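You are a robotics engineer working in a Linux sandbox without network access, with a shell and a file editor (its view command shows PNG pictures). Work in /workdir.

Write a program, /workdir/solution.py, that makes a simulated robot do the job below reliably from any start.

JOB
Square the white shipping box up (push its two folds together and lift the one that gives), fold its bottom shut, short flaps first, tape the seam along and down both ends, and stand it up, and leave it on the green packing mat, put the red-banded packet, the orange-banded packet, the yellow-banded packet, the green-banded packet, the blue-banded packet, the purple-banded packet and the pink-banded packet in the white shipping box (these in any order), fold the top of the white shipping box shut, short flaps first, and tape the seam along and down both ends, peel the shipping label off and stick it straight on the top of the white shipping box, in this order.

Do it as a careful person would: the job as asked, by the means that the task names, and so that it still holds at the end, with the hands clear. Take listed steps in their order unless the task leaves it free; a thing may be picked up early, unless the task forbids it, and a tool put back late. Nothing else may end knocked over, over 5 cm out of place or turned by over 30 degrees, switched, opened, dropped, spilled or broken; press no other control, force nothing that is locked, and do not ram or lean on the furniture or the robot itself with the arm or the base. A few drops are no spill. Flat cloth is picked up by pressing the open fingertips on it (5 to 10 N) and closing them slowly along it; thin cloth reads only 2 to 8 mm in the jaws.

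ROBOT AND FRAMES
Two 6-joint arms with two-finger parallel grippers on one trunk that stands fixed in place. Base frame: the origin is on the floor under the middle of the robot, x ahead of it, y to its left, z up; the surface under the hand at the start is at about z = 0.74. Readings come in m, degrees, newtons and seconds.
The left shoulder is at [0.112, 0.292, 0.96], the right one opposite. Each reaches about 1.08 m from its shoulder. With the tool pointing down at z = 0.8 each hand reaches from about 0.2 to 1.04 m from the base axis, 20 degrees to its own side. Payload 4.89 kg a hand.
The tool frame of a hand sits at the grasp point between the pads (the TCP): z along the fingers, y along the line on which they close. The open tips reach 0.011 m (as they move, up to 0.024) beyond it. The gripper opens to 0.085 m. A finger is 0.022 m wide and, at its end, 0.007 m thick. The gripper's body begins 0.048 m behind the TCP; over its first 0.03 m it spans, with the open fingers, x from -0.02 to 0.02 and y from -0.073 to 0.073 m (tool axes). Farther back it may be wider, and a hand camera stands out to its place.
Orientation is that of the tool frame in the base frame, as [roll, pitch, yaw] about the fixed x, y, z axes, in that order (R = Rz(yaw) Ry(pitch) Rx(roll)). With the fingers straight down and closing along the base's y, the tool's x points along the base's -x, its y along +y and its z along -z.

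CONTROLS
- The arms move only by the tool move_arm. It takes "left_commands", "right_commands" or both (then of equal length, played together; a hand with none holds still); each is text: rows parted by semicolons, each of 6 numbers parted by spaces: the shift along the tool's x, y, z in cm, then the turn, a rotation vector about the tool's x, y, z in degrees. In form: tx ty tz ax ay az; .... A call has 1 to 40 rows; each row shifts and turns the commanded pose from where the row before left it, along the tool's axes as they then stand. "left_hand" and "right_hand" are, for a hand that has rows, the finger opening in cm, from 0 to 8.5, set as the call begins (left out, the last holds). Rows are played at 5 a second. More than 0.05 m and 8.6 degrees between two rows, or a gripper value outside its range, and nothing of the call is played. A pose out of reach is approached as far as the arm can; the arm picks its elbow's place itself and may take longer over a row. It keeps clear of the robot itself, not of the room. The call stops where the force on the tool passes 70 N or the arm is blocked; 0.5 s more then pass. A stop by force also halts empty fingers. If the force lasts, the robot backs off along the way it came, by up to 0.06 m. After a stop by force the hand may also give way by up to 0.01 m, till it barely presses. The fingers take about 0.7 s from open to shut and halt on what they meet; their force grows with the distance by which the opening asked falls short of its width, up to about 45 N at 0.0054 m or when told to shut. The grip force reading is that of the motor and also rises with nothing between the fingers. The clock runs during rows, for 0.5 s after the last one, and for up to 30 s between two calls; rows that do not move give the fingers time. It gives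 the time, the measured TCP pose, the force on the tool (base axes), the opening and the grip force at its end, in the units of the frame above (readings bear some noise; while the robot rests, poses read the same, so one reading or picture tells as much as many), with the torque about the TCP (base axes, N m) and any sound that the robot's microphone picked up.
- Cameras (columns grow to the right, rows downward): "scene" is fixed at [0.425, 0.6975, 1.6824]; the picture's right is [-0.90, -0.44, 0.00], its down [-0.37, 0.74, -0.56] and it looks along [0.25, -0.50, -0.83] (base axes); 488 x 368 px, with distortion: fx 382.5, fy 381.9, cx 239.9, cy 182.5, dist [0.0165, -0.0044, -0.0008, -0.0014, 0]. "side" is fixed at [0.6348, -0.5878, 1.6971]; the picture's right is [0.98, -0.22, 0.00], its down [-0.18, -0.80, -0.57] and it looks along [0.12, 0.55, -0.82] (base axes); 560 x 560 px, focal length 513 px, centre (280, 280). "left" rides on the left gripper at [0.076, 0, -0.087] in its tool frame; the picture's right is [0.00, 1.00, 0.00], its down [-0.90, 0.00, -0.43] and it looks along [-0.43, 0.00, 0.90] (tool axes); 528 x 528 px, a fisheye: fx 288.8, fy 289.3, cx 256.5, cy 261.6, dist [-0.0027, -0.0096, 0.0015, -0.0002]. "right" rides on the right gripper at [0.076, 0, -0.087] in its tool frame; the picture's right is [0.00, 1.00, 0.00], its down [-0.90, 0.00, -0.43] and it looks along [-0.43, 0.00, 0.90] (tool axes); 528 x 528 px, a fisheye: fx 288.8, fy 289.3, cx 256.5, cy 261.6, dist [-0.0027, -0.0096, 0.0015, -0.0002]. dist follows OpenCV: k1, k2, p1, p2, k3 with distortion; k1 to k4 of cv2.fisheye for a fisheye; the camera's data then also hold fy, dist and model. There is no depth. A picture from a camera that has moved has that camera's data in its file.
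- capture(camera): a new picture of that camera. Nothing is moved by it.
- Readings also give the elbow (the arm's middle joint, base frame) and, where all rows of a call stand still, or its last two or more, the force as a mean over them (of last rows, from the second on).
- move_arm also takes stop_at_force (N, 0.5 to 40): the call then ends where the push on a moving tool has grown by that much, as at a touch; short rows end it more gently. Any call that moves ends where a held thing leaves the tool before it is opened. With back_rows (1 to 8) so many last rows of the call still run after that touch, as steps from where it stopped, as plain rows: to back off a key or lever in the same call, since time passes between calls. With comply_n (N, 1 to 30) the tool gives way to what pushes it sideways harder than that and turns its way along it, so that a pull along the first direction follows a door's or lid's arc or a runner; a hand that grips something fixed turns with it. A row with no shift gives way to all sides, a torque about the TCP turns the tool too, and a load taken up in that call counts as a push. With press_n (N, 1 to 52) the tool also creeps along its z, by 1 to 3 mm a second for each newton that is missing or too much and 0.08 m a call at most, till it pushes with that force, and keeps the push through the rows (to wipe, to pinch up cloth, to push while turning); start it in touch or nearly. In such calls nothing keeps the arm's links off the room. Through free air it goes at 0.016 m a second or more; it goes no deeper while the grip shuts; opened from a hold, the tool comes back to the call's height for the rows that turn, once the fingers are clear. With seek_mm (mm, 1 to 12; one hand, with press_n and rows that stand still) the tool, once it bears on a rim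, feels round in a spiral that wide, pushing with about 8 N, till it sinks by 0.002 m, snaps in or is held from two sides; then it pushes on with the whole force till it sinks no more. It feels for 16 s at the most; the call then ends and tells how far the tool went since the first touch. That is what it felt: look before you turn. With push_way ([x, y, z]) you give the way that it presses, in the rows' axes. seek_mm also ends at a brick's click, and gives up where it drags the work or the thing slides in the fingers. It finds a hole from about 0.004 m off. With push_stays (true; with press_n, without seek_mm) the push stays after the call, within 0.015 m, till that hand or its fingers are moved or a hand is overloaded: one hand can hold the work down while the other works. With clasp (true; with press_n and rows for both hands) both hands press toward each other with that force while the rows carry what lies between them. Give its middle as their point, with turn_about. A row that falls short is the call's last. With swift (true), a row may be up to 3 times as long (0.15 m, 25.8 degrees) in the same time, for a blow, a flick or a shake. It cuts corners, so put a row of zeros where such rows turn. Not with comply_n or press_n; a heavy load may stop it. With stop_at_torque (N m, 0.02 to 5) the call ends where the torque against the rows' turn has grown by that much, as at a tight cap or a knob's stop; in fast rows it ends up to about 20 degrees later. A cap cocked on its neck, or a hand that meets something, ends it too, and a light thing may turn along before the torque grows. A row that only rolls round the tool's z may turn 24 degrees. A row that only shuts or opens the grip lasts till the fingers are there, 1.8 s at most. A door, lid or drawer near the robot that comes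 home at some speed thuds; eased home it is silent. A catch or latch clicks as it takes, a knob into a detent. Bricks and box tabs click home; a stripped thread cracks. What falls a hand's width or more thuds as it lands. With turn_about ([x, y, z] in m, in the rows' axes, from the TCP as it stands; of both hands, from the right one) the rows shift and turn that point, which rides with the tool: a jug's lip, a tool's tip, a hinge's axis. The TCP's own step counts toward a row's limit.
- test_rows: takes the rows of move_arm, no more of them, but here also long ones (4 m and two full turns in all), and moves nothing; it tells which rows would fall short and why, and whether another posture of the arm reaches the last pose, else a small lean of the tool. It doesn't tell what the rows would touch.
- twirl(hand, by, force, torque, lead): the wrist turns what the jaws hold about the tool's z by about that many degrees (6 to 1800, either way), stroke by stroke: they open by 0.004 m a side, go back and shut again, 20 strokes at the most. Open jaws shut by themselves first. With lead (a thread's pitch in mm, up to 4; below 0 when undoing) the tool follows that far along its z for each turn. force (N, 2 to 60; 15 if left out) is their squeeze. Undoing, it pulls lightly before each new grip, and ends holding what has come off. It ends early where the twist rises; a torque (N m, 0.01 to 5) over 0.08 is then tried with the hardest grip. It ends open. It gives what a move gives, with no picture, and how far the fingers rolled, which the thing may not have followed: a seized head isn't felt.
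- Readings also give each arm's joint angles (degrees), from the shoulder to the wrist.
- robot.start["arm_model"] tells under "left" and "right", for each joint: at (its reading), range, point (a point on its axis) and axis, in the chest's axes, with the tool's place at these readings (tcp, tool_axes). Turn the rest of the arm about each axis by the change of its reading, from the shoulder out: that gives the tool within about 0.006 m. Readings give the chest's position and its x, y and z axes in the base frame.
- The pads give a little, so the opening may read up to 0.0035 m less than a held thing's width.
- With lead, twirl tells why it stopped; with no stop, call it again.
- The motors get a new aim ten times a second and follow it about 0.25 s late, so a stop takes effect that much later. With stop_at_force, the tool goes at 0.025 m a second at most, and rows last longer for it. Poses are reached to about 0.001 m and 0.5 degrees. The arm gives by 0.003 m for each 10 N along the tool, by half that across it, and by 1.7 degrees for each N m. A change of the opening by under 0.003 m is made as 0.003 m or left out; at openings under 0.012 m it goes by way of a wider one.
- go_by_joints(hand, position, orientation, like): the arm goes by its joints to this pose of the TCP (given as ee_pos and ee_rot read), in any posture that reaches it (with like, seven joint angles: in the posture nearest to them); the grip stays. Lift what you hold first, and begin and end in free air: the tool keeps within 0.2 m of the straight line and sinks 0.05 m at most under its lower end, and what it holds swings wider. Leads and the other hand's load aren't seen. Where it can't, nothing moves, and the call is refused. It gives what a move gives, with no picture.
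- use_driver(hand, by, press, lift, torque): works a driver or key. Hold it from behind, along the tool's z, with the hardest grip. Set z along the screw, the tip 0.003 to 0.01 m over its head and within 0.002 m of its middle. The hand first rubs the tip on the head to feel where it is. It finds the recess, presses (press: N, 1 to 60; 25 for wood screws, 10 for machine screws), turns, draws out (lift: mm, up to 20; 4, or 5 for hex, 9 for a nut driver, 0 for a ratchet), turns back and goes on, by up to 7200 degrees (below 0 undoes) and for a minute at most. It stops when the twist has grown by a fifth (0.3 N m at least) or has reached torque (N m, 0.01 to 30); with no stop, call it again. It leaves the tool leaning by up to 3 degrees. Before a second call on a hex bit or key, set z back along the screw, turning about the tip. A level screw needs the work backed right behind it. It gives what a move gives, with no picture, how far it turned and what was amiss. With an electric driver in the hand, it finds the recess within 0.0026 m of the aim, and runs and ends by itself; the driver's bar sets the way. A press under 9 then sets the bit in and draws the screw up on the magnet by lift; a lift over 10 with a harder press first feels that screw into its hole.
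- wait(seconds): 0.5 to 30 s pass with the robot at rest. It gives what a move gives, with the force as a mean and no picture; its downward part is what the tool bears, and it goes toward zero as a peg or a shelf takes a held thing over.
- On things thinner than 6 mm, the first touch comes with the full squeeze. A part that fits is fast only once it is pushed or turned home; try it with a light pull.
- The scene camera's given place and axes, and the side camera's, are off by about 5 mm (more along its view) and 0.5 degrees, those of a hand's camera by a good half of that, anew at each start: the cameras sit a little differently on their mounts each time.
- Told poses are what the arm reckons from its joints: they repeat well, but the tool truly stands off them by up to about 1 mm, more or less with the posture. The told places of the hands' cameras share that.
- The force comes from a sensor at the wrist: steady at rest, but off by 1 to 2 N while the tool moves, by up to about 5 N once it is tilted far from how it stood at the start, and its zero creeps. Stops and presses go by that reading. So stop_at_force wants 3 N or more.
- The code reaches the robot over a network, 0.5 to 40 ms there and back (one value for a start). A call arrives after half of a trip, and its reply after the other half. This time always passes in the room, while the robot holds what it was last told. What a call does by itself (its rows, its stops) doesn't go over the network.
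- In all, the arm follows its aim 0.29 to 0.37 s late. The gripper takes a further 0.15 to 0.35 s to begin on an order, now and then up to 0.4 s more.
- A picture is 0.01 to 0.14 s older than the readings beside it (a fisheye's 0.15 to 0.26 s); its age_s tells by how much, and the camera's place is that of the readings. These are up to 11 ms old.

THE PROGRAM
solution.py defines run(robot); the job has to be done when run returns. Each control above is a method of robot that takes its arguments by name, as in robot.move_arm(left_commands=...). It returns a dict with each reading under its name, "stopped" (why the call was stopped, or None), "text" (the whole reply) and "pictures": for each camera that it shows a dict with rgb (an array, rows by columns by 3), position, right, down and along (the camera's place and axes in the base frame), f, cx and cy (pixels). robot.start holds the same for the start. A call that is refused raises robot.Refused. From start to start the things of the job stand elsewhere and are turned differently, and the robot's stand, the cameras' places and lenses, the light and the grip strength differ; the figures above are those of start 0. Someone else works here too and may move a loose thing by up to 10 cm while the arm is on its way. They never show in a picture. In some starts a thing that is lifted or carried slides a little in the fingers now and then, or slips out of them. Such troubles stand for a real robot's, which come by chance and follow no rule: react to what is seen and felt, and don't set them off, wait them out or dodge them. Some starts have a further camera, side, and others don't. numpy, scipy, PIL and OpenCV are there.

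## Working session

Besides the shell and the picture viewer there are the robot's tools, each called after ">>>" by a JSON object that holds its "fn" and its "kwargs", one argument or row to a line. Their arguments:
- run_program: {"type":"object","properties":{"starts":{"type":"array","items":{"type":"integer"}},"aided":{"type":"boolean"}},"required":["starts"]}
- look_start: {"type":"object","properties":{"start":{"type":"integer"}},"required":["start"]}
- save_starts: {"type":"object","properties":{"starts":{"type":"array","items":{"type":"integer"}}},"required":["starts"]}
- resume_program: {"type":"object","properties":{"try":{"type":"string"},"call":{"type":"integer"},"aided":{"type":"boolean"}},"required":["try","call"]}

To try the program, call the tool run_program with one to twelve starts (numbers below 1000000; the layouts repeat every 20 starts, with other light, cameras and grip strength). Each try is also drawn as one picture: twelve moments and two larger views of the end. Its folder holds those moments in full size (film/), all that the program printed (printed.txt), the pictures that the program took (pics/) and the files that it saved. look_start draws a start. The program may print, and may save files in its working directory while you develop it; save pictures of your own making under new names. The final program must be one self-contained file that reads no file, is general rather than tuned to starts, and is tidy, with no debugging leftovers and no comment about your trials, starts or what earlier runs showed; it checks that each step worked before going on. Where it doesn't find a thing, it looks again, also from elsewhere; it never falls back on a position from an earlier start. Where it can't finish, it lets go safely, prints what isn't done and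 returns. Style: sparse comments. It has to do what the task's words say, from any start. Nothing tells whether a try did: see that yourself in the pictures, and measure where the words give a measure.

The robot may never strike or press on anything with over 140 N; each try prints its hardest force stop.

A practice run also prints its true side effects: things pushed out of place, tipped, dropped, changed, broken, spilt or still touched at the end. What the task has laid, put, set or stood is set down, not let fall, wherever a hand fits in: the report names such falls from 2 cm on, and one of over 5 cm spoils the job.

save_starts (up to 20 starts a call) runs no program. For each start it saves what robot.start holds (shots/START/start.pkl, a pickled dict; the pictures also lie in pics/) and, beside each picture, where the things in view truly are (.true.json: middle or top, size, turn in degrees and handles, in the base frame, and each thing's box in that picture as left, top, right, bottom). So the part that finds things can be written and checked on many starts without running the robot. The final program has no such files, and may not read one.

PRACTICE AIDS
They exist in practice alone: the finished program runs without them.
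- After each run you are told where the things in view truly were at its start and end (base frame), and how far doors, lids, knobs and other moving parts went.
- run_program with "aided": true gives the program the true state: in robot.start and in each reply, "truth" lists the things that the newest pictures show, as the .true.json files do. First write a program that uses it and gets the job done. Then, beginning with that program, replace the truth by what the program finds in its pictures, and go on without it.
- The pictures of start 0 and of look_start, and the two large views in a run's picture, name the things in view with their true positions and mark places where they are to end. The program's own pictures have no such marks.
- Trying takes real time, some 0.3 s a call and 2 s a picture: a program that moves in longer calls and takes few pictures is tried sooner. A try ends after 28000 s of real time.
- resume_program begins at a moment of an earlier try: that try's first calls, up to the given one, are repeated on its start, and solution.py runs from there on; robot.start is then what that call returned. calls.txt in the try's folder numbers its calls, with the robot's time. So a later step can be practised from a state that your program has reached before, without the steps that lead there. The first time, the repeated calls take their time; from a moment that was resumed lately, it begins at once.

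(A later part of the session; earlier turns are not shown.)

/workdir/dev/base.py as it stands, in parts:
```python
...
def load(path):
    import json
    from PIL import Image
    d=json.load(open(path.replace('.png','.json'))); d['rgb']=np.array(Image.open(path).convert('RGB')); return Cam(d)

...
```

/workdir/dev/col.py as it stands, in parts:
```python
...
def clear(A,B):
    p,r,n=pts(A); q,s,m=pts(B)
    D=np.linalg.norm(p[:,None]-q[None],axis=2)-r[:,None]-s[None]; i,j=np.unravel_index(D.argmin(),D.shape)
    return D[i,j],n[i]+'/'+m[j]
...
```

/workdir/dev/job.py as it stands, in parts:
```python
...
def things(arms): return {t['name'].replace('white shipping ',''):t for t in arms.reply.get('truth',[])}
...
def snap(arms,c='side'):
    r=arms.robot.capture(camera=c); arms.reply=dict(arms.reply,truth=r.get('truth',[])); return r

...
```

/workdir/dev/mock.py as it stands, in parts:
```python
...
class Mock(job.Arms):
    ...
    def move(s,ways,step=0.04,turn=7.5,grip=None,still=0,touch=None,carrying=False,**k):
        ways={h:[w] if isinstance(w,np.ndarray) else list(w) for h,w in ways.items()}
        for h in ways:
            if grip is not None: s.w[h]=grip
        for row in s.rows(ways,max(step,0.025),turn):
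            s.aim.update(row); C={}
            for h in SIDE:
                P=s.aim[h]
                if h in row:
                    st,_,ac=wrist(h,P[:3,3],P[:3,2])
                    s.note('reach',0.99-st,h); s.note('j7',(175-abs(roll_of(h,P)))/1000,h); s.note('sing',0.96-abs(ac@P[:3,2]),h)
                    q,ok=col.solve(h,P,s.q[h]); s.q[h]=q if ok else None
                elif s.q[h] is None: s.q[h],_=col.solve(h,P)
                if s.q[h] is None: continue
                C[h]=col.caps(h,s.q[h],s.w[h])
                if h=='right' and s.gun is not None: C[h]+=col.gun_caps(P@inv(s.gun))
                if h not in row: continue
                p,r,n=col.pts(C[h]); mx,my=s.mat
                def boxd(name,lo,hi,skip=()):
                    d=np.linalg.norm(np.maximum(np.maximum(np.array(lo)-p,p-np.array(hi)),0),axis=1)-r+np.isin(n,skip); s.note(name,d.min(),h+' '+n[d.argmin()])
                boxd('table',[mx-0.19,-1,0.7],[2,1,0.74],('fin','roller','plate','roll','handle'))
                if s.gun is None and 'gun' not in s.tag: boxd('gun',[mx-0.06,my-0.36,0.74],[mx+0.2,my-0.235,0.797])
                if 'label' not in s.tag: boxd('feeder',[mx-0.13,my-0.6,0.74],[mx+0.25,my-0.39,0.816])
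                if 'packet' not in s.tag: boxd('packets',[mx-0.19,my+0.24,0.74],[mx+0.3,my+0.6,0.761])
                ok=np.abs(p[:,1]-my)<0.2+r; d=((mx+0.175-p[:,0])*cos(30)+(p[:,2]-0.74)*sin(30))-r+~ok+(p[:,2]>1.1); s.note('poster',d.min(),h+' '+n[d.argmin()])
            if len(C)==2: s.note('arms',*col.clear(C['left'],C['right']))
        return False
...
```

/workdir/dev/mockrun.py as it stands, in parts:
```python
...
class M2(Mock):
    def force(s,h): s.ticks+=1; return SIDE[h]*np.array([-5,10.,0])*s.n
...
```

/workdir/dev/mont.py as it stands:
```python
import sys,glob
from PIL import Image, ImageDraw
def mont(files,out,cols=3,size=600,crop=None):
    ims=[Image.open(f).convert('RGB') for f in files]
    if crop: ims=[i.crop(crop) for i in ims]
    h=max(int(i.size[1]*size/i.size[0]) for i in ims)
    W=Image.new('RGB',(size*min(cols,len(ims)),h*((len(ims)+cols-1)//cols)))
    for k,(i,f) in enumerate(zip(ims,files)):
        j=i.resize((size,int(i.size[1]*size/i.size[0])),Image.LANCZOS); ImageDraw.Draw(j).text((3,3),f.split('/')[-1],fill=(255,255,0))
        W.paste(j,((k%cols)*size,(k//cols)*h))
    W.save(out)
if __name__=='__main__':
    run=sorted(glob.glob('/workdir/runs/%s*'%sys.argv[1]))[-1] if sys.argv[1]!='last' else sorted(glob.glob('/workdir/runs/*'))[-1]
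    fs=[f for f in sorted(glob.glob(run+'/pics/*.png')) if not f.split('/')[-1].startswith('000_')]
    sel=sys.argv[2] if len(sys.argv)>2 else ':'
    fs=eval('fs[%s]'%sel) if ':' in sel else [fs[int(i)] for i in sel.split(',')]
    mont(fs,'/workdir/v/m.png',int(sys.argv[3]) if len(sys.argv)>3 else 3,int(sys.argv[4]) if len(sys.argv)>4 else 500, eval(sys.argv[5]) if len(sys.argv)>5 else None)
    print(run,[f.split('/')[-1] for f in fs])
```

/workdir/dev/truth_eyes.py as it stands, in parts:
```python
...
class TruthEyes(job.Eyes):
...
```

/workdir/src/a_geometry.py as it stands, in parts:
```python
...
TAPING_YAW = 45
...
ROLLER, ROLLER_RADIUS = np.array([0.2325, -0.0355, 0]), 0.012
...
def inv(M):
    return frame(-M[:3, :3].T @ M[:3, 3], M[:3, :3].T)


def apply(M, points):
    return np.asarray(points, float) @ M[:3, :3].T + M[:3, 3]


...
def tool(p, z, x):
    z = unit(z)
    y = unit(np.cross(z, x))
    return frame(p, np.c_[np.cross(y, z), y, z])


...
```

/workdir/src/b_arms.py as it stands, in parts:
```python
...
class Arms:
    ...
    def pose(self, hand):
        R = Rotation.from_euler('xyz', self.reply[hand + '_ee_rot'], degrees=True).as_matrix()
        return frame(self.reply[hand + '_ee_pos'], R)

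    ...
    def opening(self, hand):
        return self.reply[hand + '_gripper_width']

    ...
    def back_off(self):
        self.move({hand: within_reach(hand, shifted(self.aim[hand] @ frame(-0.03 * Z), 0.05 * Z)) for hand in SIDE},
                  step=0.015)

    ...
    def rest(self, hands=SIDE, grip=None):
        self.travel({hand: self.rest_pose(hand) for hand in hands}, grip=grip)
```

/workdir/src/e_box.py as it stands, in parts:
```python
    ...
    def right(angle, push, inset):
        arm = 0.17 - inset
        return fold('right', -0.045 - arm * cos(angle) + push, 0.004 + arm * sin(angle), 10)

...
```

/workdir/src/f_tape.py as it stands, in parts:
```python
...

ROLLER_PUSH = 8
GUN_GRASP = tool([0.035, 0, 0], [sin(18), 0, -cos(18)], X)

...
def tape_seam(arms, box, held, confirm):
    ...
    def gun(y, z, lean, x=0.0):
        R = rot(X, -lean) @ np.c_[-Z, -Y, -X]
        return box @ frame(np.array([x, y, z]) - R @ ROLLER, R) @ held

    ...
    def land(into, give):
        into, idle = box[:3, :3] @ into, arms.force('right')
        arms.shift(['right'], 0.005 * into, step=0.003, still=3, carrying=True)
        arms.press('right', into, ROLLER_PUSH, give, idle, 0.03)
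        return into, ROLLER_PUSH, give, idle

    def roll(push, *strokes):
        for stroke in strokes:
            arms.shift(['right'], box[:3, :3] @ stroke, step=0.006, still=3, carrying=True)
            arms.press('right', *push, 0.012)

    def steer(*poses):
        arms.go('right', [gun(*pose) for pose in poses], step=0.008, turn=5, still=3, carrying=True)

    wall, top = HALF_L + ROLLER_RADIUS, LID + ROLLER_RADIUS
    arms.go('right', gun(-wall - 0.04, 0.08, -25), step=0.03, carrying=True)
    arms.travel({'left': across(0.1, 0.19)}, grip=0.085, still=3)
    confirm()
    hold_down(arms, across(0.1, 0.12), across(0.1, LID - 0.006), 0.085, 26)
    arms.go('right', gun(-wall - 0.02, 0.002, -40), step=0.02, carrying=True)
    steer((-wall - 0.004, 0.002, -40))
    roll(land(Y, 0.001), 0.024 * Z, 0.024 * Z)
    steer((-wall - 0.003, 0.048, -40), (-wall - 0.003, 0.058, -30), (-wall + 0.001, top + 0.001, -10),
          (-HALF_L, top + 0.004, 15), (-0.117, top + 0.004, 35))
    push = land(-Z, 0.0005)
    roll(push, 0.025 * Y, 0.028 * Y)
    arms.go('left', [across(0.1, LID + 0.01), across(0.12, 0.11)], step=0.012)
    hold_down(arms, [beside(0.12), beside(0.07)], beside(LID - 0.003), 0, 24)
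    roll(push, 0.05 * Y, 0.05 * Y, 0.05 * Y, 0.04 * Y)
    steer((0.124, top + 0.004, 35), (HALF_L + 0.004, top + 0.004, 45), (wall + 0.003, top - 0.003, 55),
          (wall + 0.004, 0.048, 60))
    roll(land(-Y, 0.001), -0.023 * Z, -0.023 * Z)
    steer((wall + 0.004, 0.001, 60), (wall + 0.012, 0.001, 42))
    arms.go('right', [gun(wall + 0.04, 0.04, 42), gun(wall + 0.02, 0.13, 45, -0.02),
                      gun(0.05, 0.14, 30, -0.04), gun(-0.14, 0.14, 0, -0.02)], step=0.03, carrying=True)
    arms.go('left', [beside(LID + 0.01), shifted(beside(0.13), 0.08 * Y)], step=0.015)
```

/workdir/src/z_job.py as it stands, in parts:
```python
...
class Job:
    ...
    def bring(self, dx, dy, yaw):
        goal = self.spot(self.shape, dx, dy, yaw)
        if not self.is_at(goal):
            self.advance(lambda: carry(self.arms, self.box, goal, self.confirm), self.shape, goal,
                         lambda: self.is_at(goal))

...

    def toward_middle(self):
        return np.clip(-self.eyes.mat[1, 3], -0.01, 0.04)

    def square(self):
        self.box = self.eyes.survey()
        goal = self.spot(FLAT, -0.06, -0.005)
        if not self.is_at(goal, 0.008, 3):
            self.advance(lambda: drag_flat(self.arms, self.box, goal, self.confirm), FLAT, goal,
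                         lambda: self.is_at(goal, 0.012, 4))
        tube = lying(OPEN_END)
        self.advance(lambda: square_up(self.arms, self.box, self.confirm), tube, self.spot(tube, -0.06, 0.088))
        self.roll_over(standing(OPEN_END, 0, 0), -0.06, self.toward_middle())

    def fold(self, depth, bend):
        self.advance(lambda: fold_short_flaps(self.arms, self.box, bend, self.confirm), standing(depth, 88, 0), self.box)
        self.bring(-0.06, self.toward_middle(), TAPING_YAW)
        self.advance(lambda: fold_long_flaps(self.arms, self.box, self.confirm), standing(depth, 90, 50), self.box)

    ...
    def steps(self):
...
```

>>> {"fn": "run_program", "kwargs": {
  "starts": [0,21,43],
  "aided": true
}}

```text
start 0: the program ran to its end; ended at 140 s after 65 calls; force stops 0; side effects: none; picture: runs/042_start0/film.png
truly, at the start (base frame, m): white shipping box middle [0.74, 0.135, 0.742], turned -90.0 degrees; green packing mat top [0.748, 0.05, 0.74], turned 90.0 degrees; red-banded packet middle [0.609, 0.363, 0.75], turned -157.0 degrees; white shipping box inside top [0.695, 0.135, 0.828], turned -90.0 degrees; orange-banded packet middle [0.72, 0.345, 0.75], turned -92.0 degrees; yellow-banded packet middle [0.846, 0.328, 0.75], turned 8.0 degrees; green-banded packet middle [0.919, 0.456, 0.75], turned 60.0 degrees; blue-banded packet middle [0.605, 0.477, 0.75], turned -121.0 degrees; purple-banded packet middle [0.745, 0.571, 0.75], turned -177.0 degrees; pink-banded packet middle [0.802, 0.459, 0.75], turned -40.0 degrees; shipping label middle [0.798, -0.415, 0.815], turned -90.0 degrees; white shipping box back bottom flap middle [0.646, -0.035, 0.752], turned to 0.0 degrees (shut 90.0, open 0.0); white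 shipping box right bottom flap middle [0.65, -0.08, 0.745], turned to -0.0 degrees (shut 90.0, open 0.0); white shipping box front bottom flap middle [0.646, 0.135, 0.742], turned to 0.0 degrees (shut 90.0, open 0.0); white shipping box back wall middle [0.74, -0.035, 0.752], turned to 178.0 degrees (shut 90.0, open 0.0); white shipping box right wall middle [0.74, -0.08, 0.745], turned to 2.0 degrees (shut 90.0, open 0.0)
truly, at the end (base frame, m): white shipping box middle [0.74, 0.135, 0.742], turned -90.0 degrees; green packing mat top [0.748, 0.05, 0.74], turned 90.0 degrees; red-banded packet middle [0.609, 0.363, 0.75], turned -157.0 degrees; white shipping box inside top [0.695, 0.135, 0.828], turned -90.0 degrees; orange-banded packet middle [0.72, 0.345, 0.75], turned -92.0 degrees; yellow-banded packet middle [0.846, 0.328, 0.75], turned 8.0 degrees; green-banded packet middle [0.919, 0.456, 0.75], turned 60.0 degrees; blue-banded packet middle [0.605, 0.477, 0.75], turned -121.0 degrees; purple-banded packet middle [0.745, 0.571, 0.75], turned -177.0 degrees; pink-banded packet middle [0.802, 0.459, 0.75], turned -40.0 degrees; shipping label middle [0.798, -0.415, 0.815], turned -90.0 degrees
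truly, parts that move: white shipping box back bottom flap turns from 90 (shut) to 0 (open) degrees: 0 at the start, 0 to 0 on the way, 0 at the end; white shipping box right bottom flap turns from 90 (shut) to 0 (open) degrees: -0 at the start, -0 to -0 on the way, -0 at the end; white shipping box front bottom flap turns from 90 (shut) to 0 (open) degrees: 0 at the start, 0 to 0 on the way, 0 at the end; white shipping box back wall turns from 90 (shut) to 0 (open) degrees: 178 at the start, 178 to 178 on the way, 178 at the end; white shipping box right wall turns from 90 (shut) to 0 (open) degrees: 2 at the start, 2 to 2 on the way, 2 at the end; white shipping box left wall turns from 90 (shut) to 0 (open) degrees: 2 at the start, 2 to 2 on the way, 2 at the end; white shipping box left bottom flap turns from 90 (shut) to 0 (open) degrees: 0 at the start, 0 to 0 on the way, 0 at the end; white shipping box right top flap turns from 90 (shut) to 0 (open) degrees: -0 at the start, -0 to -0 on the way, -0 at the end
0.035 False 44.8 ([0.091, 0.017, 0.0], 0) ([0.091, 0.017, 0.001], 0)
0.047 False 45.2 ([0.09, 0.018, 0.001], 0) ([0.09, 0.018, 0.002], 0)
0.035 False 44.8 ([0.089, 0.018, 0.002], 0) ([0.089, 0.018, 0.003], 0)
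0.047 False 44.7 ([0.091, 0.018, 0.002], 0) ([0.091, 0.018, 0.001], 0)

start 21: the program ran to its end; ended at 137 s after 65 calls; force stops 0; side effects: none; picture: runs/042_start21/film.png
truly, at the start (base frame, m): white shipping box middle [0.629, 0.098, 0.742], turned -75.0 degrees; green packing mat top [0.698, 0.05, 0.74], turned 90.0 degrees; red-banded packet middle [0.637, 0.345, 0.75], turned -121.0 degrees; white shipping box inside top [0.586, 0.086, 0.828], turned -75.0 degrees; orange-banded packet middle [0.543, 0.415, 0.75], turned -85.0 degrees; yellow-banded packet middle [0.906, 0.51, 0.75], turned 75.0 degrees; green-banded packet middle [0.774, 0.362, 0.75], turned -143.0 degrees; blue-banded packet middle [0.577, 0.577, 0.75], turned -75.0 degrees; purple-banded packet middle [0.679, 0.48, 0.75], turned -113.0 degrees; pink-banded packet middle [0.771, 0.507, 0.75], turned -96.0 degrees; shipping label middle [0.692, -0.428, 0.815], turned -106.0 degrees; white shipping box back bottom flap middle [0.583, -0.091, 0.752], turned to 0.0 degrees (shut 90.0, open 0.0); white shipping box back wall middle [0.674, -0.066, 0.752], turned to 178.0 degrees (shut 90.0, open 0.0); white shipping box right bottom flap middle [0.599, -0.133, 0.745], turned to -0.0 degrees (shut 90.0, open 0.0); white shipping box front bottom flap middle [0.539, 0.073, 0.742], turned to 0.0 degrees (shut 90.0, open 0.0); white shipping box right wall middle [0.686, -0.11, 0.745], turned to 2.0 degrees (shut 90.0, open 0.0)
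truly, at the end (base frame, m): green packing mat top [0.698, 0.05, 0.74], turned 90.0 degrees; red-banded packet middle [0.637, 0.345, 0.75], turned -121.0 degrees; white shipping box inside top [0.586, 0.086, 0.828], turned -75.0 degrees; orange-banded packet middle [0.543, 0.415, 0.75], turned -85.0 degrees; yellow-banded packet middle [0.906, 0.51, 0.75], turned 75.0 degrees; green-banded packet middle [0.774, 0.362, 0.75], turned -143.0 degrees; blue-banded packet middle [0.577, 0.577, 0.75], turned -75.0 degrees; purple-banded packet middle [0.679, 0.48, 0.75], turned -113.0 degrees; pink-banded packet middle [0.771, 0.507, 0.75], turned -96.0 degrees; shipping label middle [0.692, -0.428, 0.815], turned -106.0 degrees; label feeder middle [0.714, -0.435, 0.777], turned -106.0 degrees
truly, parts that move: white shipping box back bottom flap turns from 90 (shut) to 0 (open) degrees: 0 at the start, 0 to 0 on the way, 0 at the end; white shipping box back wall turns from 90 (shut) to 0 (open) degrees: 178 at the start, 178 to 178 on the way, 178 at the end; white shipping box right bottom flap turns from 90 (shut) to 0 (open) degrees: -0 at the start, -0 to -0 on the way, -0 at the end; white shipping box front bottom flap turns from 90 (shut) to 0 (open) degrees: 0 at the start, 0 to 0 on the way, 0 at the end; white shipping box right wall turns from 90 (shut) to 0 (open) degrees: 2 at the start, 2 to 2 on the way, 2 at the end; white shipping box left top flap turns from 90 (shut) to 0 (open) degrees: 0 at the start, 0 to 0 on the way, 0 at the end; white shipping box front top flap turns from 90 (shut) to 0 (open) degrees: 0 at the start, 0 to 0 on the way, 0 at the end; white shipping box left wall turns from 90 (shut) to 0 (open) degrees: 2 at the start,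 2 to 2 on the way, 2 at the end
0.035 False 39.5 ([0.09, 0.019, -0.0], 0) ([0.09, 0.019, 0.0], 0)
0.047 False 38.7 ([0.09, 0.018, 0.0], 0) ([0.091, 0.018, 0.001], 0)
0.035 False 39.1 ([0.093, 0.019, -0.01], 16) ([0.093, 0.019, -0.011], 16)
0.047 False 38.8 ([0.091, 0.018, 0.001], 0) ([0.091, 0.018, 0.001], 0)

start 43: the program ran to its end; ended at 134 s after 65 calls; force stops 0; side effects: none; picture: runs/042_start43/film.png
truly, at the start (base frame, m): white shipping box middle [0.693, 0.085, 0.742], turned -88.0 degrees; green packing mat top [0.698, 0.0, 0.74], turned 90.0 degrees; red-banded packet middle [0.615, 0.313, 0.75], turned 3.0 degrees; white shipping box inside top [0.648, 0.083, 0.828], turned -88.0 degrees; orange-banded packet middle [0.768, 0.288, 0.75], turned -59.0 degrees; yellow-banded packet middle [0.709, 0.507, 0.75], turned 179.0 degrees; green-banded packet middle [0.94, 0.316, 0.75], turned 66.0 degrees; blue-banded packet middle [0.587, 0.409, 0.75], turned 74.0 degrees; purple-banded packet middle [0.726, 0.41, 0.75], turned -83.0 degrees; pink-banded packet middle [0.907, 0.486, 0.75], turned -132.0 degrees; shipping label middle [0.855, -0.45, 0.815], turned -89.0 degrees; white shipping box back bottom flap middle [0.606, -0.089, 0.752], turned to 0.0 degrees (shut 90.0, open 0.0); white shipping box right bottom flap middle [0.611, -0.134, 0.745], turned to -0.0 degrees (shut 90.0, open 0.0); white shipping box back wall middle [0.699, -0.085, 0.752], turned to 178.0 degrees (shut 90.0, open 0.0); white shipping box right wall middle [0.701, -0.13, 0.745], turned to 2.0 degrees (shut 90.0, open 0.0); white shipping box front bottom flap middle [0.599, 0.081, 0.742], turned to 0.0 degrees (shut 90.0, open 0.0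)
truly, at the end (base frame, m): green packing mat top [0.698, 0.0, 0.74], turned 90.0 degrees; red-banded packet middle [0.615, 0.313, 0.75], turned 3.0 degrees; white shipping box inside top [0.648, 0.083, 0.828], turned -88.0 degrees; orange-banded packet middle [0.768, 0.288, 0.75], turned -59.0 degrees; yellow-banded packet middle [0.709, 0.507, 0.75], turned 179.0 degrees; green-banded packet middle [0.94, 0.316, 0.75], turned 66.0 degrees; blue-banded packet middle [0.587, 0.409, 0.75], turned 74.0 degrees; purple-banded packet middle [0.726, 0.41, 0.75], turned -83.0 degrees; pink-banded packet middle [0.907, 0.486, 0.75], turned -132.0 degrees; shipping label middle [0.855, -0.45, 0.815], turned -89.0 degrees; blue tape gun middle [0.701, -0.307, 0.769], turned -8.0 degrees
truly, parts that move: white shipping box back bottom flap turns from 90 (shut) to 0 (open) degrees: 0 at the start, 0 to 0 on the way, 0 at the end; white shipping box right bottom flap turns from 90 (shut) to 0 (open) degrees: -0 at the start, -0 to -0 on the way, -0 at the end; white shipping box back wall turns from 90 (shut) to 0 (open) degrees: 178 at the start, 178 to 178 on the way, 178 at the end; white shipping box right wall turns from 90 (shut) to 0 (open) degrees: 2 at the start, 2 to 2 on the way, 2 at the end; white shipping box front bottom flap turns from 90 (shut) to 0 (open) degrees: 0 at the start, 0 to 0 on the way, 0 at the end; white shipping box left wall turns from 90 (shut) to 0 (open) degrees: 2 at the start, 2 to 2 on the way, 2 at the end; white shipping box left top flap turns from 90 (shut) to 0 (open) degrees: 0 at the start, 0 to 0 on the way, 0 at the end; white shipping box back top flap turns from 90 (shut) to 0 (open) degrees: 0 at the start, 0 to 0 on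 the way, 0 at the end
0.035 False 27.0 ([0.094, 0.018, -0.013], 17) ([0.094, 0.018, -0.013], 17)
0.047 False 27.1 ([0.091, 0.017, 0.0], 2) ([0.091, 0.017, 0.0], 2)
0.035 False 26.9 ([0.093, 0.018, -0.009], 15) ([0.093, 0.018, -0.009], 15)
0.047 False 27.1 ([0.093, 0.017, -0.0], 3) ([0.093, 0.017, -0.0], 3)
```

```bash
cd /workdir
python3 - <<'E'
p='src/f_tape.py'; s=open(p).read()
s=s.replace("tool([0.035, 0, 0]","tool([0.047, 0, 0]").replace("ROLLER_PUSH = 8","ROLLER_PUSH = 7")
s=s.replace("""gun(-wall - 0.02, 0.002, -40)""","gun(-wall - 0.02, 0.004, -52)").replace("steer((-wall - 0.004, 0.002, -40))","steer((-wall - 0.004, 0.004, -52))")
s=s.replace("roll(land(Y, 0.001), 0.024 * Z, 0.024 * Z)","roll(land(Y, 0.001), 0.022 * Z, 0.022 * Z)")
s=s.replace("""steer((-wall - 0.003, 0.048, -40), (-wall - 0.003, 0.058, -30), (-wall + 0.001, top + 0.001, -10),
          (-HALF_L, top + 0.004, 15), (-0.117, top + 0.004, 35))""","""steer((-wall - 0.003, 0.048, -52), (-wall - 0.003, 0.058, -35), (-wall + 0.001, top + 0.001, -15),
          (-HALF_L, top + 0.004, 8), (-0.117, top + 0.004, 22))""")
s=s.replace("""steer((0.124, top + 0.004, 35), (HALF_L + 0.004, top + 0.004, 45), (wall + 0.003, top - 0.003, 55),
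          (wall + 0.004, 0.048, 60))""","""steer((0.124, top + 0.004, 22), (HALF_L + 0.004, top + 0.004, 40), (wall + 0.003, top - 0.003, 60),
          (wall + 0.004, 0.048, 74))""").replace("steer((wall + 0.004, 0.001, 60), (wall + 0.012, 0.001, 42))","steer((wall + 0.004, 0.002, 74), (wall + 0.012, 0.002, 45))")
open(p,'w').write(s)
E
sed -i "s/('fin','roller','plate','roll','handle'))/('fin','roller','plate','roll','handle') if 'seam' not in s.tag else ('fin',))/" dev/mock.py
python3 dev/mockrun.py 0 7 8 18 19
```

```text
0 [0.748, 0.05] ft/carry:gun=-1(right kn) tt/tape_seam:feeder=-22(right w1) lb/carry:gun=2(right kn)
7 [0.848, 0.05] sq/carry:reach=-0(right) up/carry:reach=-3(right) pk/stow_packet:reach=-0(left) ft/carry:gun=-1(right kn) tt/tape_seam:feeder=-22(right w1) lb/carry:gun=2(right kn)
8 [0.698, -0.1] tt/tape_seam:feeder=-10(right w1)
18 [0.698, 0.1] sq/drag_flat:gun=2(right kn) ft/carry:gun=-1(right kn) tt/tape_seam:feeder=-24(right w1) lb/carry:gun=2(right kn)
19 [0.798, -0.05] pk/stow_packet:reach=-11(left) tt/tape_seam:feeder=-19(right w1)
```

```bash
cd /workdir && sed -i 's/tool(\[0.047, 0, 0\], \[sin(18), 0, -cos(18)\], X)/tool([0.045, 0, 0], [sin(30), 0, -cos(30)], X)/' src/f_tape.py && python3 dev/mockrun.py 0 7 8 18 19
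```

```text
0 [0.748, 0.05] ft/carry:gun=-1(right kn) lb/carry:gun=2(right kn)
7 [0.848, 0.05] sq/carry:reach=-0(right) up/carry:reach=-3(right) pk/stow_packet:reach=-0(left) ft/carry:gun=-1(right kn) lb/carry:gun=2(right kn)
8 [0.698, -0.1] 
18 [0.698, 0.1] sq/drag_flat:gun=2(right kn) tb/tape_seam:arms=-37(up/w3) ft/carry:gun=-1(right kn) tt/tape_seam:arms=-17(up/w3) lb/carry:gun=2(right kn)
19 [0.798, -0.05] pk/stow_packet:reach=-11(left)
```

```bash
cd /workdir && python3 - <<'E'
p='src/z_job.py'; s=open(p).read()
s=s.replace("""        self.bring(-0.06, self.toward_middle(), TAPING_YAW)""","""        self.bring(np.clip(0.67 - self.eyes.mat[0, 3], -0.06, -0.03), self.toward_middle(depth), TAPING_YAW)""")
s=s.replace("""    def toward_middle(self):
        return np.clip(-self.eyes.mat[1, 3], -0.01, 0.04)""","""    def toward_middle(self, depth):
        return np.clip(-self.eyes.mat[1, 3], -0.01 if depth == LID else -0.04, 0.04)""").replace("-0.06, self.toward_middle())","-0.06, self.toward_middle(OPEN_END))")
open(p,'w').write(s)
E
sed -i 's/, 74)/, 70)/g' src/f_tape.py; python3 dev/mockrun.py 1 8 18
```

```text
1 [0.698, 0.05] sq/drag_flat:gun=-4(right kn) ft/carry:gun=-1(right kn) tt/tape_seam:poster=-13(right roll) lb/carry:gun=2(right kn)
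8 [0.698, -0.1] tt/tape_seam:poster=-17(right roll)
18 [0.698, 0.1] sq/drag_flat:gun=2(right kn) tb/tape_seam:arms=4(up/w2) ft/carry:gun=-1(right kn) tt/tape_seam:poster=-13(right roll) tt/tape_seam:arms=5(up/w3) lb/carry:gun=2(right kn)
```

```bash
cd /workdir && sed -i 's/np.clip(0.67 - self.eyes.mat\[0, 3\], -0.06, -0.03)/np.clip(0.67 - self.eyes.mat[0, 3], -0.06, -0.04)/' src/z_job.py; for y in 38 30; do sed -i "s/^TAPING_YAW = .*/TAPING_YAW = $y/" src/a_geometry.py; python3 dev/mockrun.py 7 8 18; done
```

```text
7 [0.848, 0.05] tb/tape_seam:arms=1(elb/w2) up/carry:reach=-3(right) pk/stow_packet:reach=-0(left) ft/carry:gun=-4(right kn) tt/tape_seam:arms=1(elb/w2) lb/carry:gun=-1(right kn)
8 [0.698, -0.1] 
18 [0.698, 0.1] sq/drag_flat:gun=2(right kn) tb/tape_seam:arms=-21(up/w3) ft/carry:gun=-4(right kn) tt/tape_seam:arms=-32(up/w2) lb/carry:gun=-1(right kn)
7 [0.848, 0.05] tb/tape_seam:arms=-57(elb/w2) up/carry:reach=-3(right) pk/stow_packet:reach=-0(left) ft/carry:gun=-4(right kn) tt/tape_seam:arms=-65(elb/w2) lb/carry:gun=-1(right kn)
8 [0.698, -0.1] tb/tape_seam:arms=-4(elb/w2)
18 [0.698, 0.1] sq/drag_flat:gun=2(right kn) tb/tape_seam:arms=-69(up/w2) ft/carry:gun=-4(right kn) tt/tape_seam:arms=-69(up/w3) lb/carry:gun=-1(right kn)
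```

```bash
cd /workdir && sed -i 's/np.clip(0.67 - self.eyes.mat\[0, 3\], -0.06, -0.04)/-0.06/' src/z_job.py; for y in 50 54; do sed -i "s/^TAPING_YAW = .*/TAPING_YAW = $y/" src/a_geometry.py; python3 dev/mockrun.py 7 8 18 19; done
```

```text
7 [0.848, 0.05] tb/tape_seam:reach=-17(right) up/carry:reach=-3(right) pk/stow_packet:reach=-0(left) ft/carry:gun=4(right kn) tt/tape_seam:reach=-21(right)
8 [0.698, -0.1] fb:j7=0(right) fb/carry:j7=0(right) up/carry:j7=1(right) ft:j7=0(right) ft/carry:j7=0(right) tt/tape_seam:poster=-7(right roll) lb/carry:j7=1(right)
18 [0.698, 0.1] sq/drag_flat:gun=2(right kn) ft/carry:gun=4(right kn) tt/tape_seam:poster=-7(right roll) tt/tape_seam:arms=3(up/w2)
19 [0.798, -0.05] pk/stow_packet:reach=-11(left) tt/tape_seam:poster=-7(right roll)
7 [0.848, 0.05] tb/tape_seam:reach=-50(right) up/carry:reach=-3(right) pk/stow_packet:reach=-0(left) tt/tape_seam:reach=-52(right)
8 [0.698, -0.1] fb:j7=-4(right) fb/carry:j7=-4(right) up/carry:j7=-3(right) ft:j7=-4(right) ft/carry:j7=-4(right) tt/tape_seam:poster=-18(right roll) lb/carry:j7=-3(right)
18 [0.698, 0.1] sq/drag_flat:gun=2(right kn) tt/tape_seam:poster=-18(right roll)
19 [0.798, -0.05] fb:j7=2(right) fb/carry:j7=2(right) pk/stow_packet:reach=-11(left) tt/tape_seam:poster=-18(right roll)
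```

```bash
cd /workdir && sed -i "/^TAPING_YAW = .*/d" src/a_geometry.py && python3 - <<'E'
p='src/z_job.py'; s=open(p).read()
s=s.replace("""        self.bring(-0.06, self.toward_middle(depth), TAPING_YAW)""","""        self.bring(-0.06, self.toward_middle(depth), 45 + (self.eyes.mat[:2, 3] - [0.75, 0]) @ [-20, 30])""")
open(p,'w').write(s)
E
sed -i 's/-52)/-50)/g' src/f_tape.py; python3 dev/mockrun.py 7 8 18 16
cat > solution.py <<'E'
import sys; sys.path.insert(0,'/workdir/dev')
import job
from job import *
from truth_eyes import TruthEyes
def run(robot):
    J=Job(robot); J.eyes=TruthEyes(J.arms); a=J.arms
    P=a.press
    def press(hand,way,force,give,idle,reach):
        g=P(hand,way,force,give,idle,reach)
        if J.shape is not FLAT and hand=='right':
            r=apply(inv(J.box)@a.pose('right')@inv(job.GUN_GRASP),ROLLER); f=J.box[:3,:3].T@(a.force(hand)-idle); w=a.opening(hand)
            if abs(r[1])>0.11: 
                snap(a,'right'); t=things(a).get('blue tape gun')
            else: t=None
            print('%.1f'%(g*1000),f.round(0),(r*1000).round(),'w%.1f'%(w*1000),a.sounds,t and (apply(job.GUN_GRASP@inv(a.pose('right')),t['centre'])*1000).round()); a.sounds.clear()
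        return g
    a.press=press
    for name,step in J.steps():
        print('==',name,round(J.arms.reply['clock']),a.reply['right_grip_force']); J.arms.sounds.clear()
        try: step()
        except Trouble as t: print('TROUBLE',t); break
    J.arms.back_off(); J.arms.rest()
E
```

```text
7 [0.848, 0.05] up/carry:reach=-3(right) pk/stow_packet:reach=-0(left) ft/carry:gun=-1(right kn) lb/carry:gun=1(right kn)
8 [0.698, -0.1] 
18 [0.698, 0.1] sq/drag_flat:gun=2(right kn) ft/carry:gun=3(right kn) tt/tape_seam:poster=-1(right roll) tt/tape_seam:arms=-2(up/w2) lb/carry:gun=5(right kn)
16 [0.798, 0.05] ft/carry:gun=-1(right kn) lb/carry:gun=2(right kn)
```

>>> {"fn": "run_program", "kwargs": {
  "starts": [43],
  "aided": true
}}

```text
start 43: the program ran to its end; ended at 776 s after 330 calls; force stops 2, the hardest at 88 N; side effects: pc packet2 on the floor; pc gun is still touched; picture: runs/043_start43/film.png
truly, at the start (base frame, m): white shipping box middle [0.693, 0.085, 0.742], turned -88.0 degrees; green packing mat top [0.698, 0.0, 0.74], turned 90.0 degrees; red-banded packet middle [0.615, 0.313, 0.75], turned 3.0 degrees; white shipping box inside top [0.648, 0.083, 0.828], turned -88.0 degrees; orange-banded packet middle [0.768, 0.288, 0.75], turned -59.0 degrees; yellow-banded packet middle [0.709, 0.507, 0.75], turned 179.0 degrees; green-banded packet middle [0.94, 0.316, 0.75], turned 66.0 degrees; blue-banded packet middle [0.587, 0.409, 0.75], turned 74.0 degrees; purple-banded packet middle [0.726, 0.41, 0.75], turned -83.0 degrees; pink-banded packet middle [0.907, 0.486, 0.75], turned -132.0 degrees; shipping label middle [0.855, -0.45, 0.815], turned -89.0 degrees; white shipping box back bottom flap middle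 [0.606, -0.089, 0.752], turned to 0.0 degrees (shut 90.0, open 0.0); white shipping box right bottom flap middle [0.611, -0.134, 0.745], turned to -0.0 degrees (shut 90.0, open 0.0); white shipping box back wall middle [0.699, -0.085, 0.752], turned to 178.0 degrees (shut 90.0, open 0.0); white shipping box right wall middle [0.701, -0.13, 0.745], turned to 2.0 degrees (shut 90.0, open 0.0); white shipping box front bottom flap middle [0.599, 0.081, 0.742], turned to 0.0 degrees (shut 90.0, open 0.0)
truly, at the end (base frame, m): green packing mat top [0.698, 0.0, 0.74], turned 90.0 degrees; red-banded packet middle [0.657, -0.048, 0.754], turned -50.0 degrees; white shipping box inside top [0.634, -0.007, 0.821], turned -46.0 degrees; orange-banded packet middle [0.533, -0.01, 0.75], turned 132.0 degrees; yellow-banded packet middle [0.359, 0.208, 0.009], turned 54.0 degrees; green-banded packet middle [0.594, -0.042, 0.761], turned 130.0 degrees; blue-banded packet middle [0.59, 0.023, 0.754], turned 135.0 degrees; purple-banded packet middle [0.536, -0.081, 0.75], turned 128.0 degrees; pink-banded packet middle [0.593, -0.085, 0.75], turned 126.0 degrees; shipping label middle [0.855, -0.45, 0.815], turned -89.0 degrees; blue tape gun middle [0.442, -0.435, 1.066], turned 180.0 degrees; white shipping box left top flap middle [0.626, 0.171, 0.884], turned to 0.0 degrees (shut 90.0, open 0.0); white shipping box left wall middle [0.569, 0.116, 0.842], turned to 90.5 degrees (shut 90.0, open 0.0); white shipping box back top flap middle [0.694, 0.055, 0.937], turned to 35.1 degrees (shut 90.0, open 0.0)
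truly, parts that move: white shipping box back bottom flap turns from 90 (shut) to 0 (open) degrees: 0 at the start, 0 to 90.3 on the way, 44.1 at the end; white shipping box right bottom flap turns from 90 (shut) to 0 (open) degrees: -0 at the start, -0 to 144.8 on the way, 86 at the end; white shipping box back wall turns from 90 (shut) to 0 (open) degrees: 178 at the start, 47.2 to 178 on the way, 89.5 at the end; white shipping box right wall turns from 90 (shut) to 0 (open) degrees: 2 at the start, 2 to 132.8 on the way, 90.8 at the end; white shipping box front bottom flap turns from 90 (shut) to 0 (open) degrees: 0 at the start, 0 to 90.3 on the way, 36.8 at the end; white shipping box left wall turns from 90 (shut) to 0 (open) degrees: 2 at the start, 2 to 92.1 on the way, 90.5 at the end; white shipping box left top flap turns from 90 (shut) to 0 (open) degrees: 0 at the start, 0 to 0 on the way, 0 at the end; white shipping box back top flap turns from 90 (shut) to 0 (open) degrees: 0 at the start, 0 to 69 on the way, 35.1 at the end
== square the box up 0 0.1
box t=30 [ 0.004 -0.   ] 0 bw=178
box t=76 [0.004 0.   ] 0 
squeeze 14.55
box t=108 [0.002 0.002] 0 
== fold its bottom shut 108 0.2
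box t=141 [0. 0.] 0 
squeeze 16.15
box t=166 [ 0.001 -0.003] 0 rbf=88
box t=194 [-0.004 -0.001] 5 bbf=50 fbf=50
== tape its bottom 194 0.1
1.9 [-0. -7.  1.] [  -0. -147.    1.] w22.0 [] [93. 17. -8.]
2.0 [-1. -7. -0.] [  -1. -146.   22.] w22.0 [] [93. 18. -8.]
1.5 [-0. -8.  1.] [  -1. -145.   44.] w22.4 [] [93. 18. -7.]
1.4 [-1.  2.  8.] [  -0. -117.   65.] w22.0 [] [93. 18. -7.]
0.0 [ 0. -1.  7.] [  1. -95.  65.] w22.0 [] None
0.0 [-0. -0.  6.] [  1. -67.  65.] w22.0 [] None
2.5 [-0.  1.  6.] [  1. -17.  65.] w22.0 [] None
-0.8 [ 0. -0.  7.] [ 2. 31. 65.] w22.0 [] None
-1.3 [ 0. -0.  8.] [ 2. 82. 65.] w22.0 [] None
-0.5 [ 0. -0.  7.] [  2. 122.  65.] w22.0 [] [94. 17. -8.]
4.9 [0. 7. 0.] [  3. 142.  45.] w22.0 [] [94. 17. -7.]
0.0 [-0.  7.  0.] [  3. 142.  23.] w22.0 [] [93. 16. -7.]
0.0 [0. 8. 0.] [  3. 142.  -0.] w22.0 [] [94. 17. -7.]
box t=340 [ 0.006 -0.007] 1 bbf=53 fbf=53
== stand it up 343 0.0
squeeze 11.0865
box t=367 [0.001 0.001] 0 bbf=53 fbf=53
squeeze 16.35
box t=399 [0.001 0.   ] 0 fbf=53
squeeze 15.05
box t=430 [0.01 0.  ] 0 
squeeze 13.35
box t=453 [-0.006  0.002] 0 
== put the packets in 453 0.1
short by 0.001 [-2.1  0.   3.9]
short by 0.001 [-1.2 -0.2  3.2]
short by 0.001 [-0.7 -0.4 -1.2]
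short by 0.001 [-0.1  0.2 -1.6]
short by 0.001 [-1.1 -0.4 -0.6]
short by 0.001 [-0.2 -0.3 -0.6]
short by 0.001 [-0.1 -0.3 -0.8]
box t=673 [0.132 0.01 ] 5 bbf=45 bw=92 lw=88
== fold its top shut 673 0.2
Trying again: stopped in row 5 (right hand): the force on the tool passed its limit at 88 N (the readings are from after the stop); the commanded pose is now the measured one
box t=698 [-0.002  0.001] -1 
squeeze 10.2275
box t=722 [-0.003 -0.005] -1 bbf=44
box t=738 [0.002 0.002] 0 bbf=44 btf=35 lbf=88
== tape its top 738 0.1
TROUBLE stopped in row 6 (left hand): the force on the tool passed its limit at 84 N (the readings are from after the stop); the commanded pose is now the measured one
```

```bash
cd /workdir
ls runs/043_start43/pics/*right.png | xargs -n1 basename | tr '\n' ' '; ls runs/041_start0/pics/*right.png | xargs -n1 basename | tr '\n' ' '; python3 - <<'E'
import sys,glob; sys.path.insert(0,'dev')
from mont import mont
a=sorted(glob.glob('runs/043_start43/pics/*right.png')); b=sorted(glob.glob('runs/041_start0/pics/*right.png'))
mont([b[-7],b[-5],b[-1],a[16],a[17],a[21]],'v/m.png',3,528)
E
```

```text
000_right.png 003_right.png 007_right.png 023_right.png 027_right.png 043_right.png 047_right.png 059_right.png 062_right.png 072_right.png 076_right.png 087_right.png 090_right.png 101_right.png 105_right.png 108_right.png 128_right.png 131_right.png 134_right.png 140_right.png 161_right.png 166_right.png 168_right.png 170_right.png 182_right.png 185_right.png 188_right.png 198_right.png 201_right.png 211_right.png 215_right.png 225_right.png 228_right.png 238_right.png 323_right.png 326_right.png 334_right.png 337_right.png 347_right.png 350_right.png 357_right.png 360_right.png 364_right.png 359_right.png 362_right.png 365_right.png 369_right.png 372_right.png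 375_right.png 378_right.png 381_right.png 384_right.png 
```

View /workdir/v/m.png

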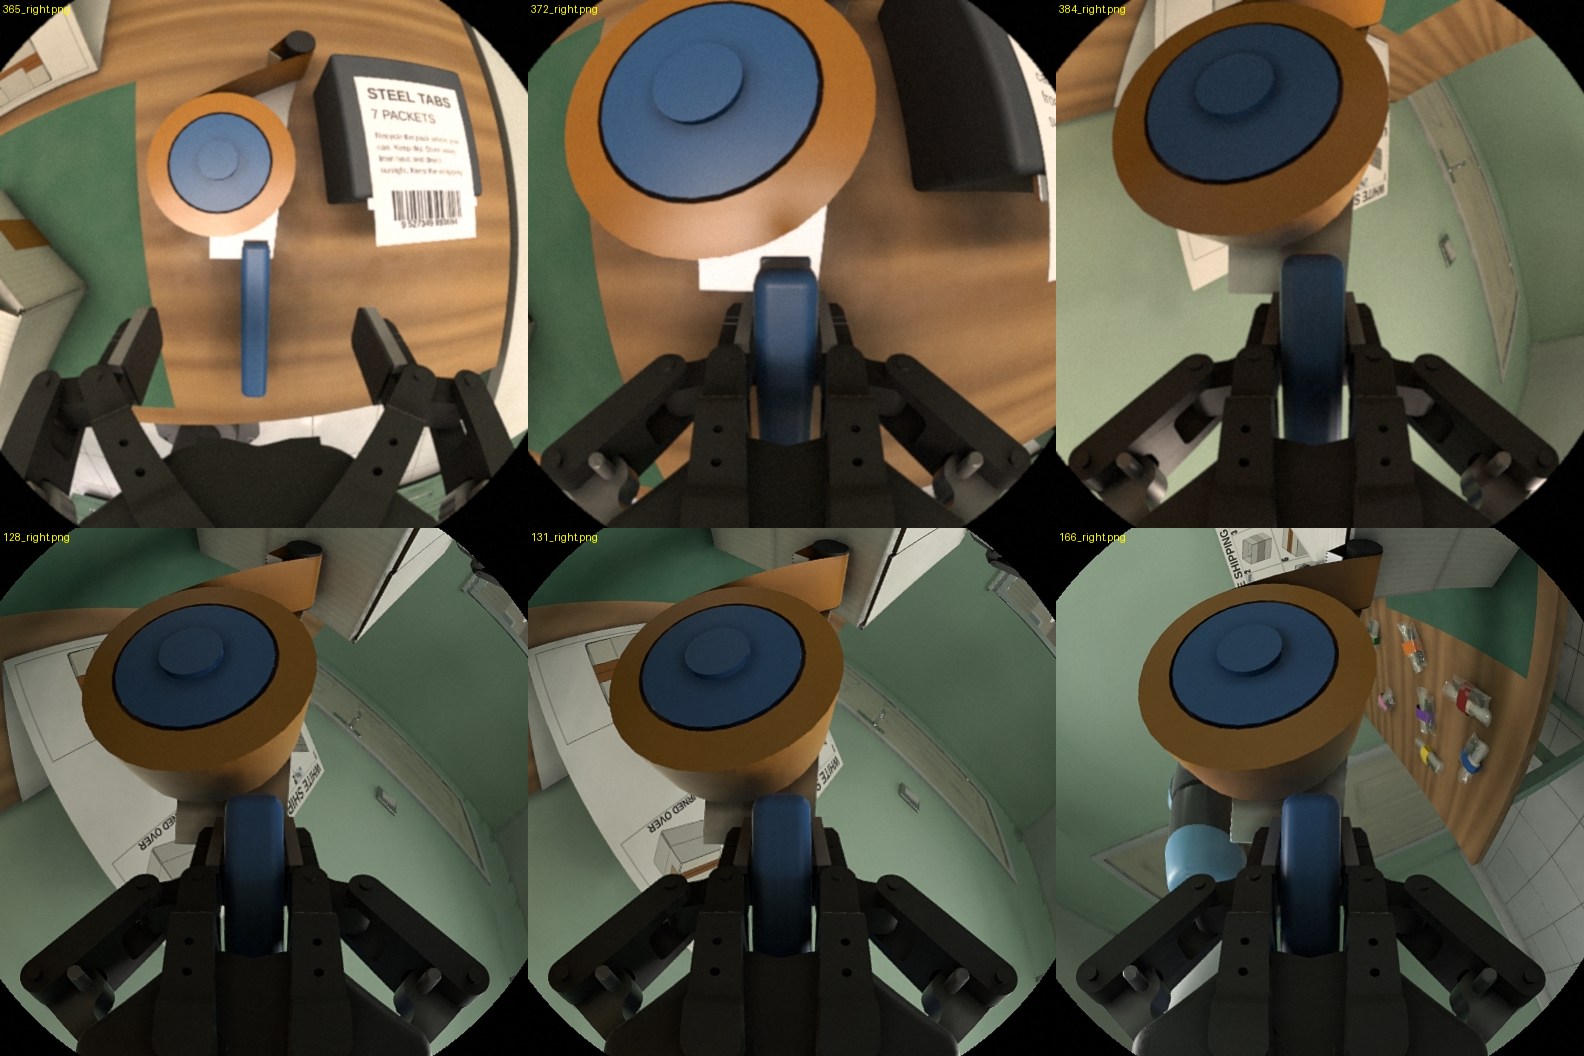

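```bash
cd /workdir && ls runs/038_start0 && cat > dev/logs.py <<'E'
import sys,glob,pickle,json; sys.path.insert(0,'/workdir/dev')
import numpy as np
from PIL import Image
def picture(f):
    d=json.load(open(f.replace('.png','.json'))); d['rgb']=np.array(Image.open(f).convert('RGB')); d['file']=f; return d
def log(run):
    run=sorted(glob.glob('/workdir/runs/%s*'%run))[-1]
    L=pickle.load(open(glob.glob(run+'/**/log.pkl',recursive=True)[0],'rb'))
    fs=[f for f in sorted(glob.glob(run+'/pics/*.png')) if not f.split('/')[-1].startswith('000_')]
    for e in L: e['files']=[fs[n] for n,h,o in e['ids']]
    return L
E
python3 - <<'E'
import sys; sys.path.insert(0,'dev')
from logs import *
from mont import mont
L=log('038')
print([(i,e['kind']) for i,e in enumerate(L)])
mont([f for e in L if e['kind'] in('survey','box') for f in e['files']][:24],'v/m.png',6,300)
E
```

```text
calls.txt
film
film.png
log.pkl
pics
printed.txt
solution.py
[(0, 'survey'), (1, 'confirm'), (2, 'box'), (3, 'confirm'), (4, 'box'), (5, 'confirm'), (6, 'box'), (7, 'confirm'), (8, 'box'), (9, 'confirm'), (10, 'box'), (11, 'confirm'), (12, 'box'), (13, 'gun'), (14, 'gun2'), (15, 'confirm'), (16, 'box'), (17, 'tape'), (18, 'confirm'), (19, 'box'), (20, 'confirm'), (21, 'box'), (22, 'confirm'), (23, 'box'), (24, 'confirm'), (25, 'box'), (26, 'packets'), (27, 'packet'), (28, 'packet'), (29, 'packet'), (30, 'packet'), (31, 'packet'), (32, 'packet'), (33, 'packet'), (34, 'into'), (35, 'box'), (36, 'confirm'), (37, 'box'), (38, 'confirm'), (39, 'box'), (40, 'confirm'), (41, 'box'), (42, 'gun'), (43, 'gun2'), (44, 'confirm'), (45, 'box'), (46, 'tape'), (47, 'confirm'), (48, 'box'), (49, 'label'), (50, 'labelled')]
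```

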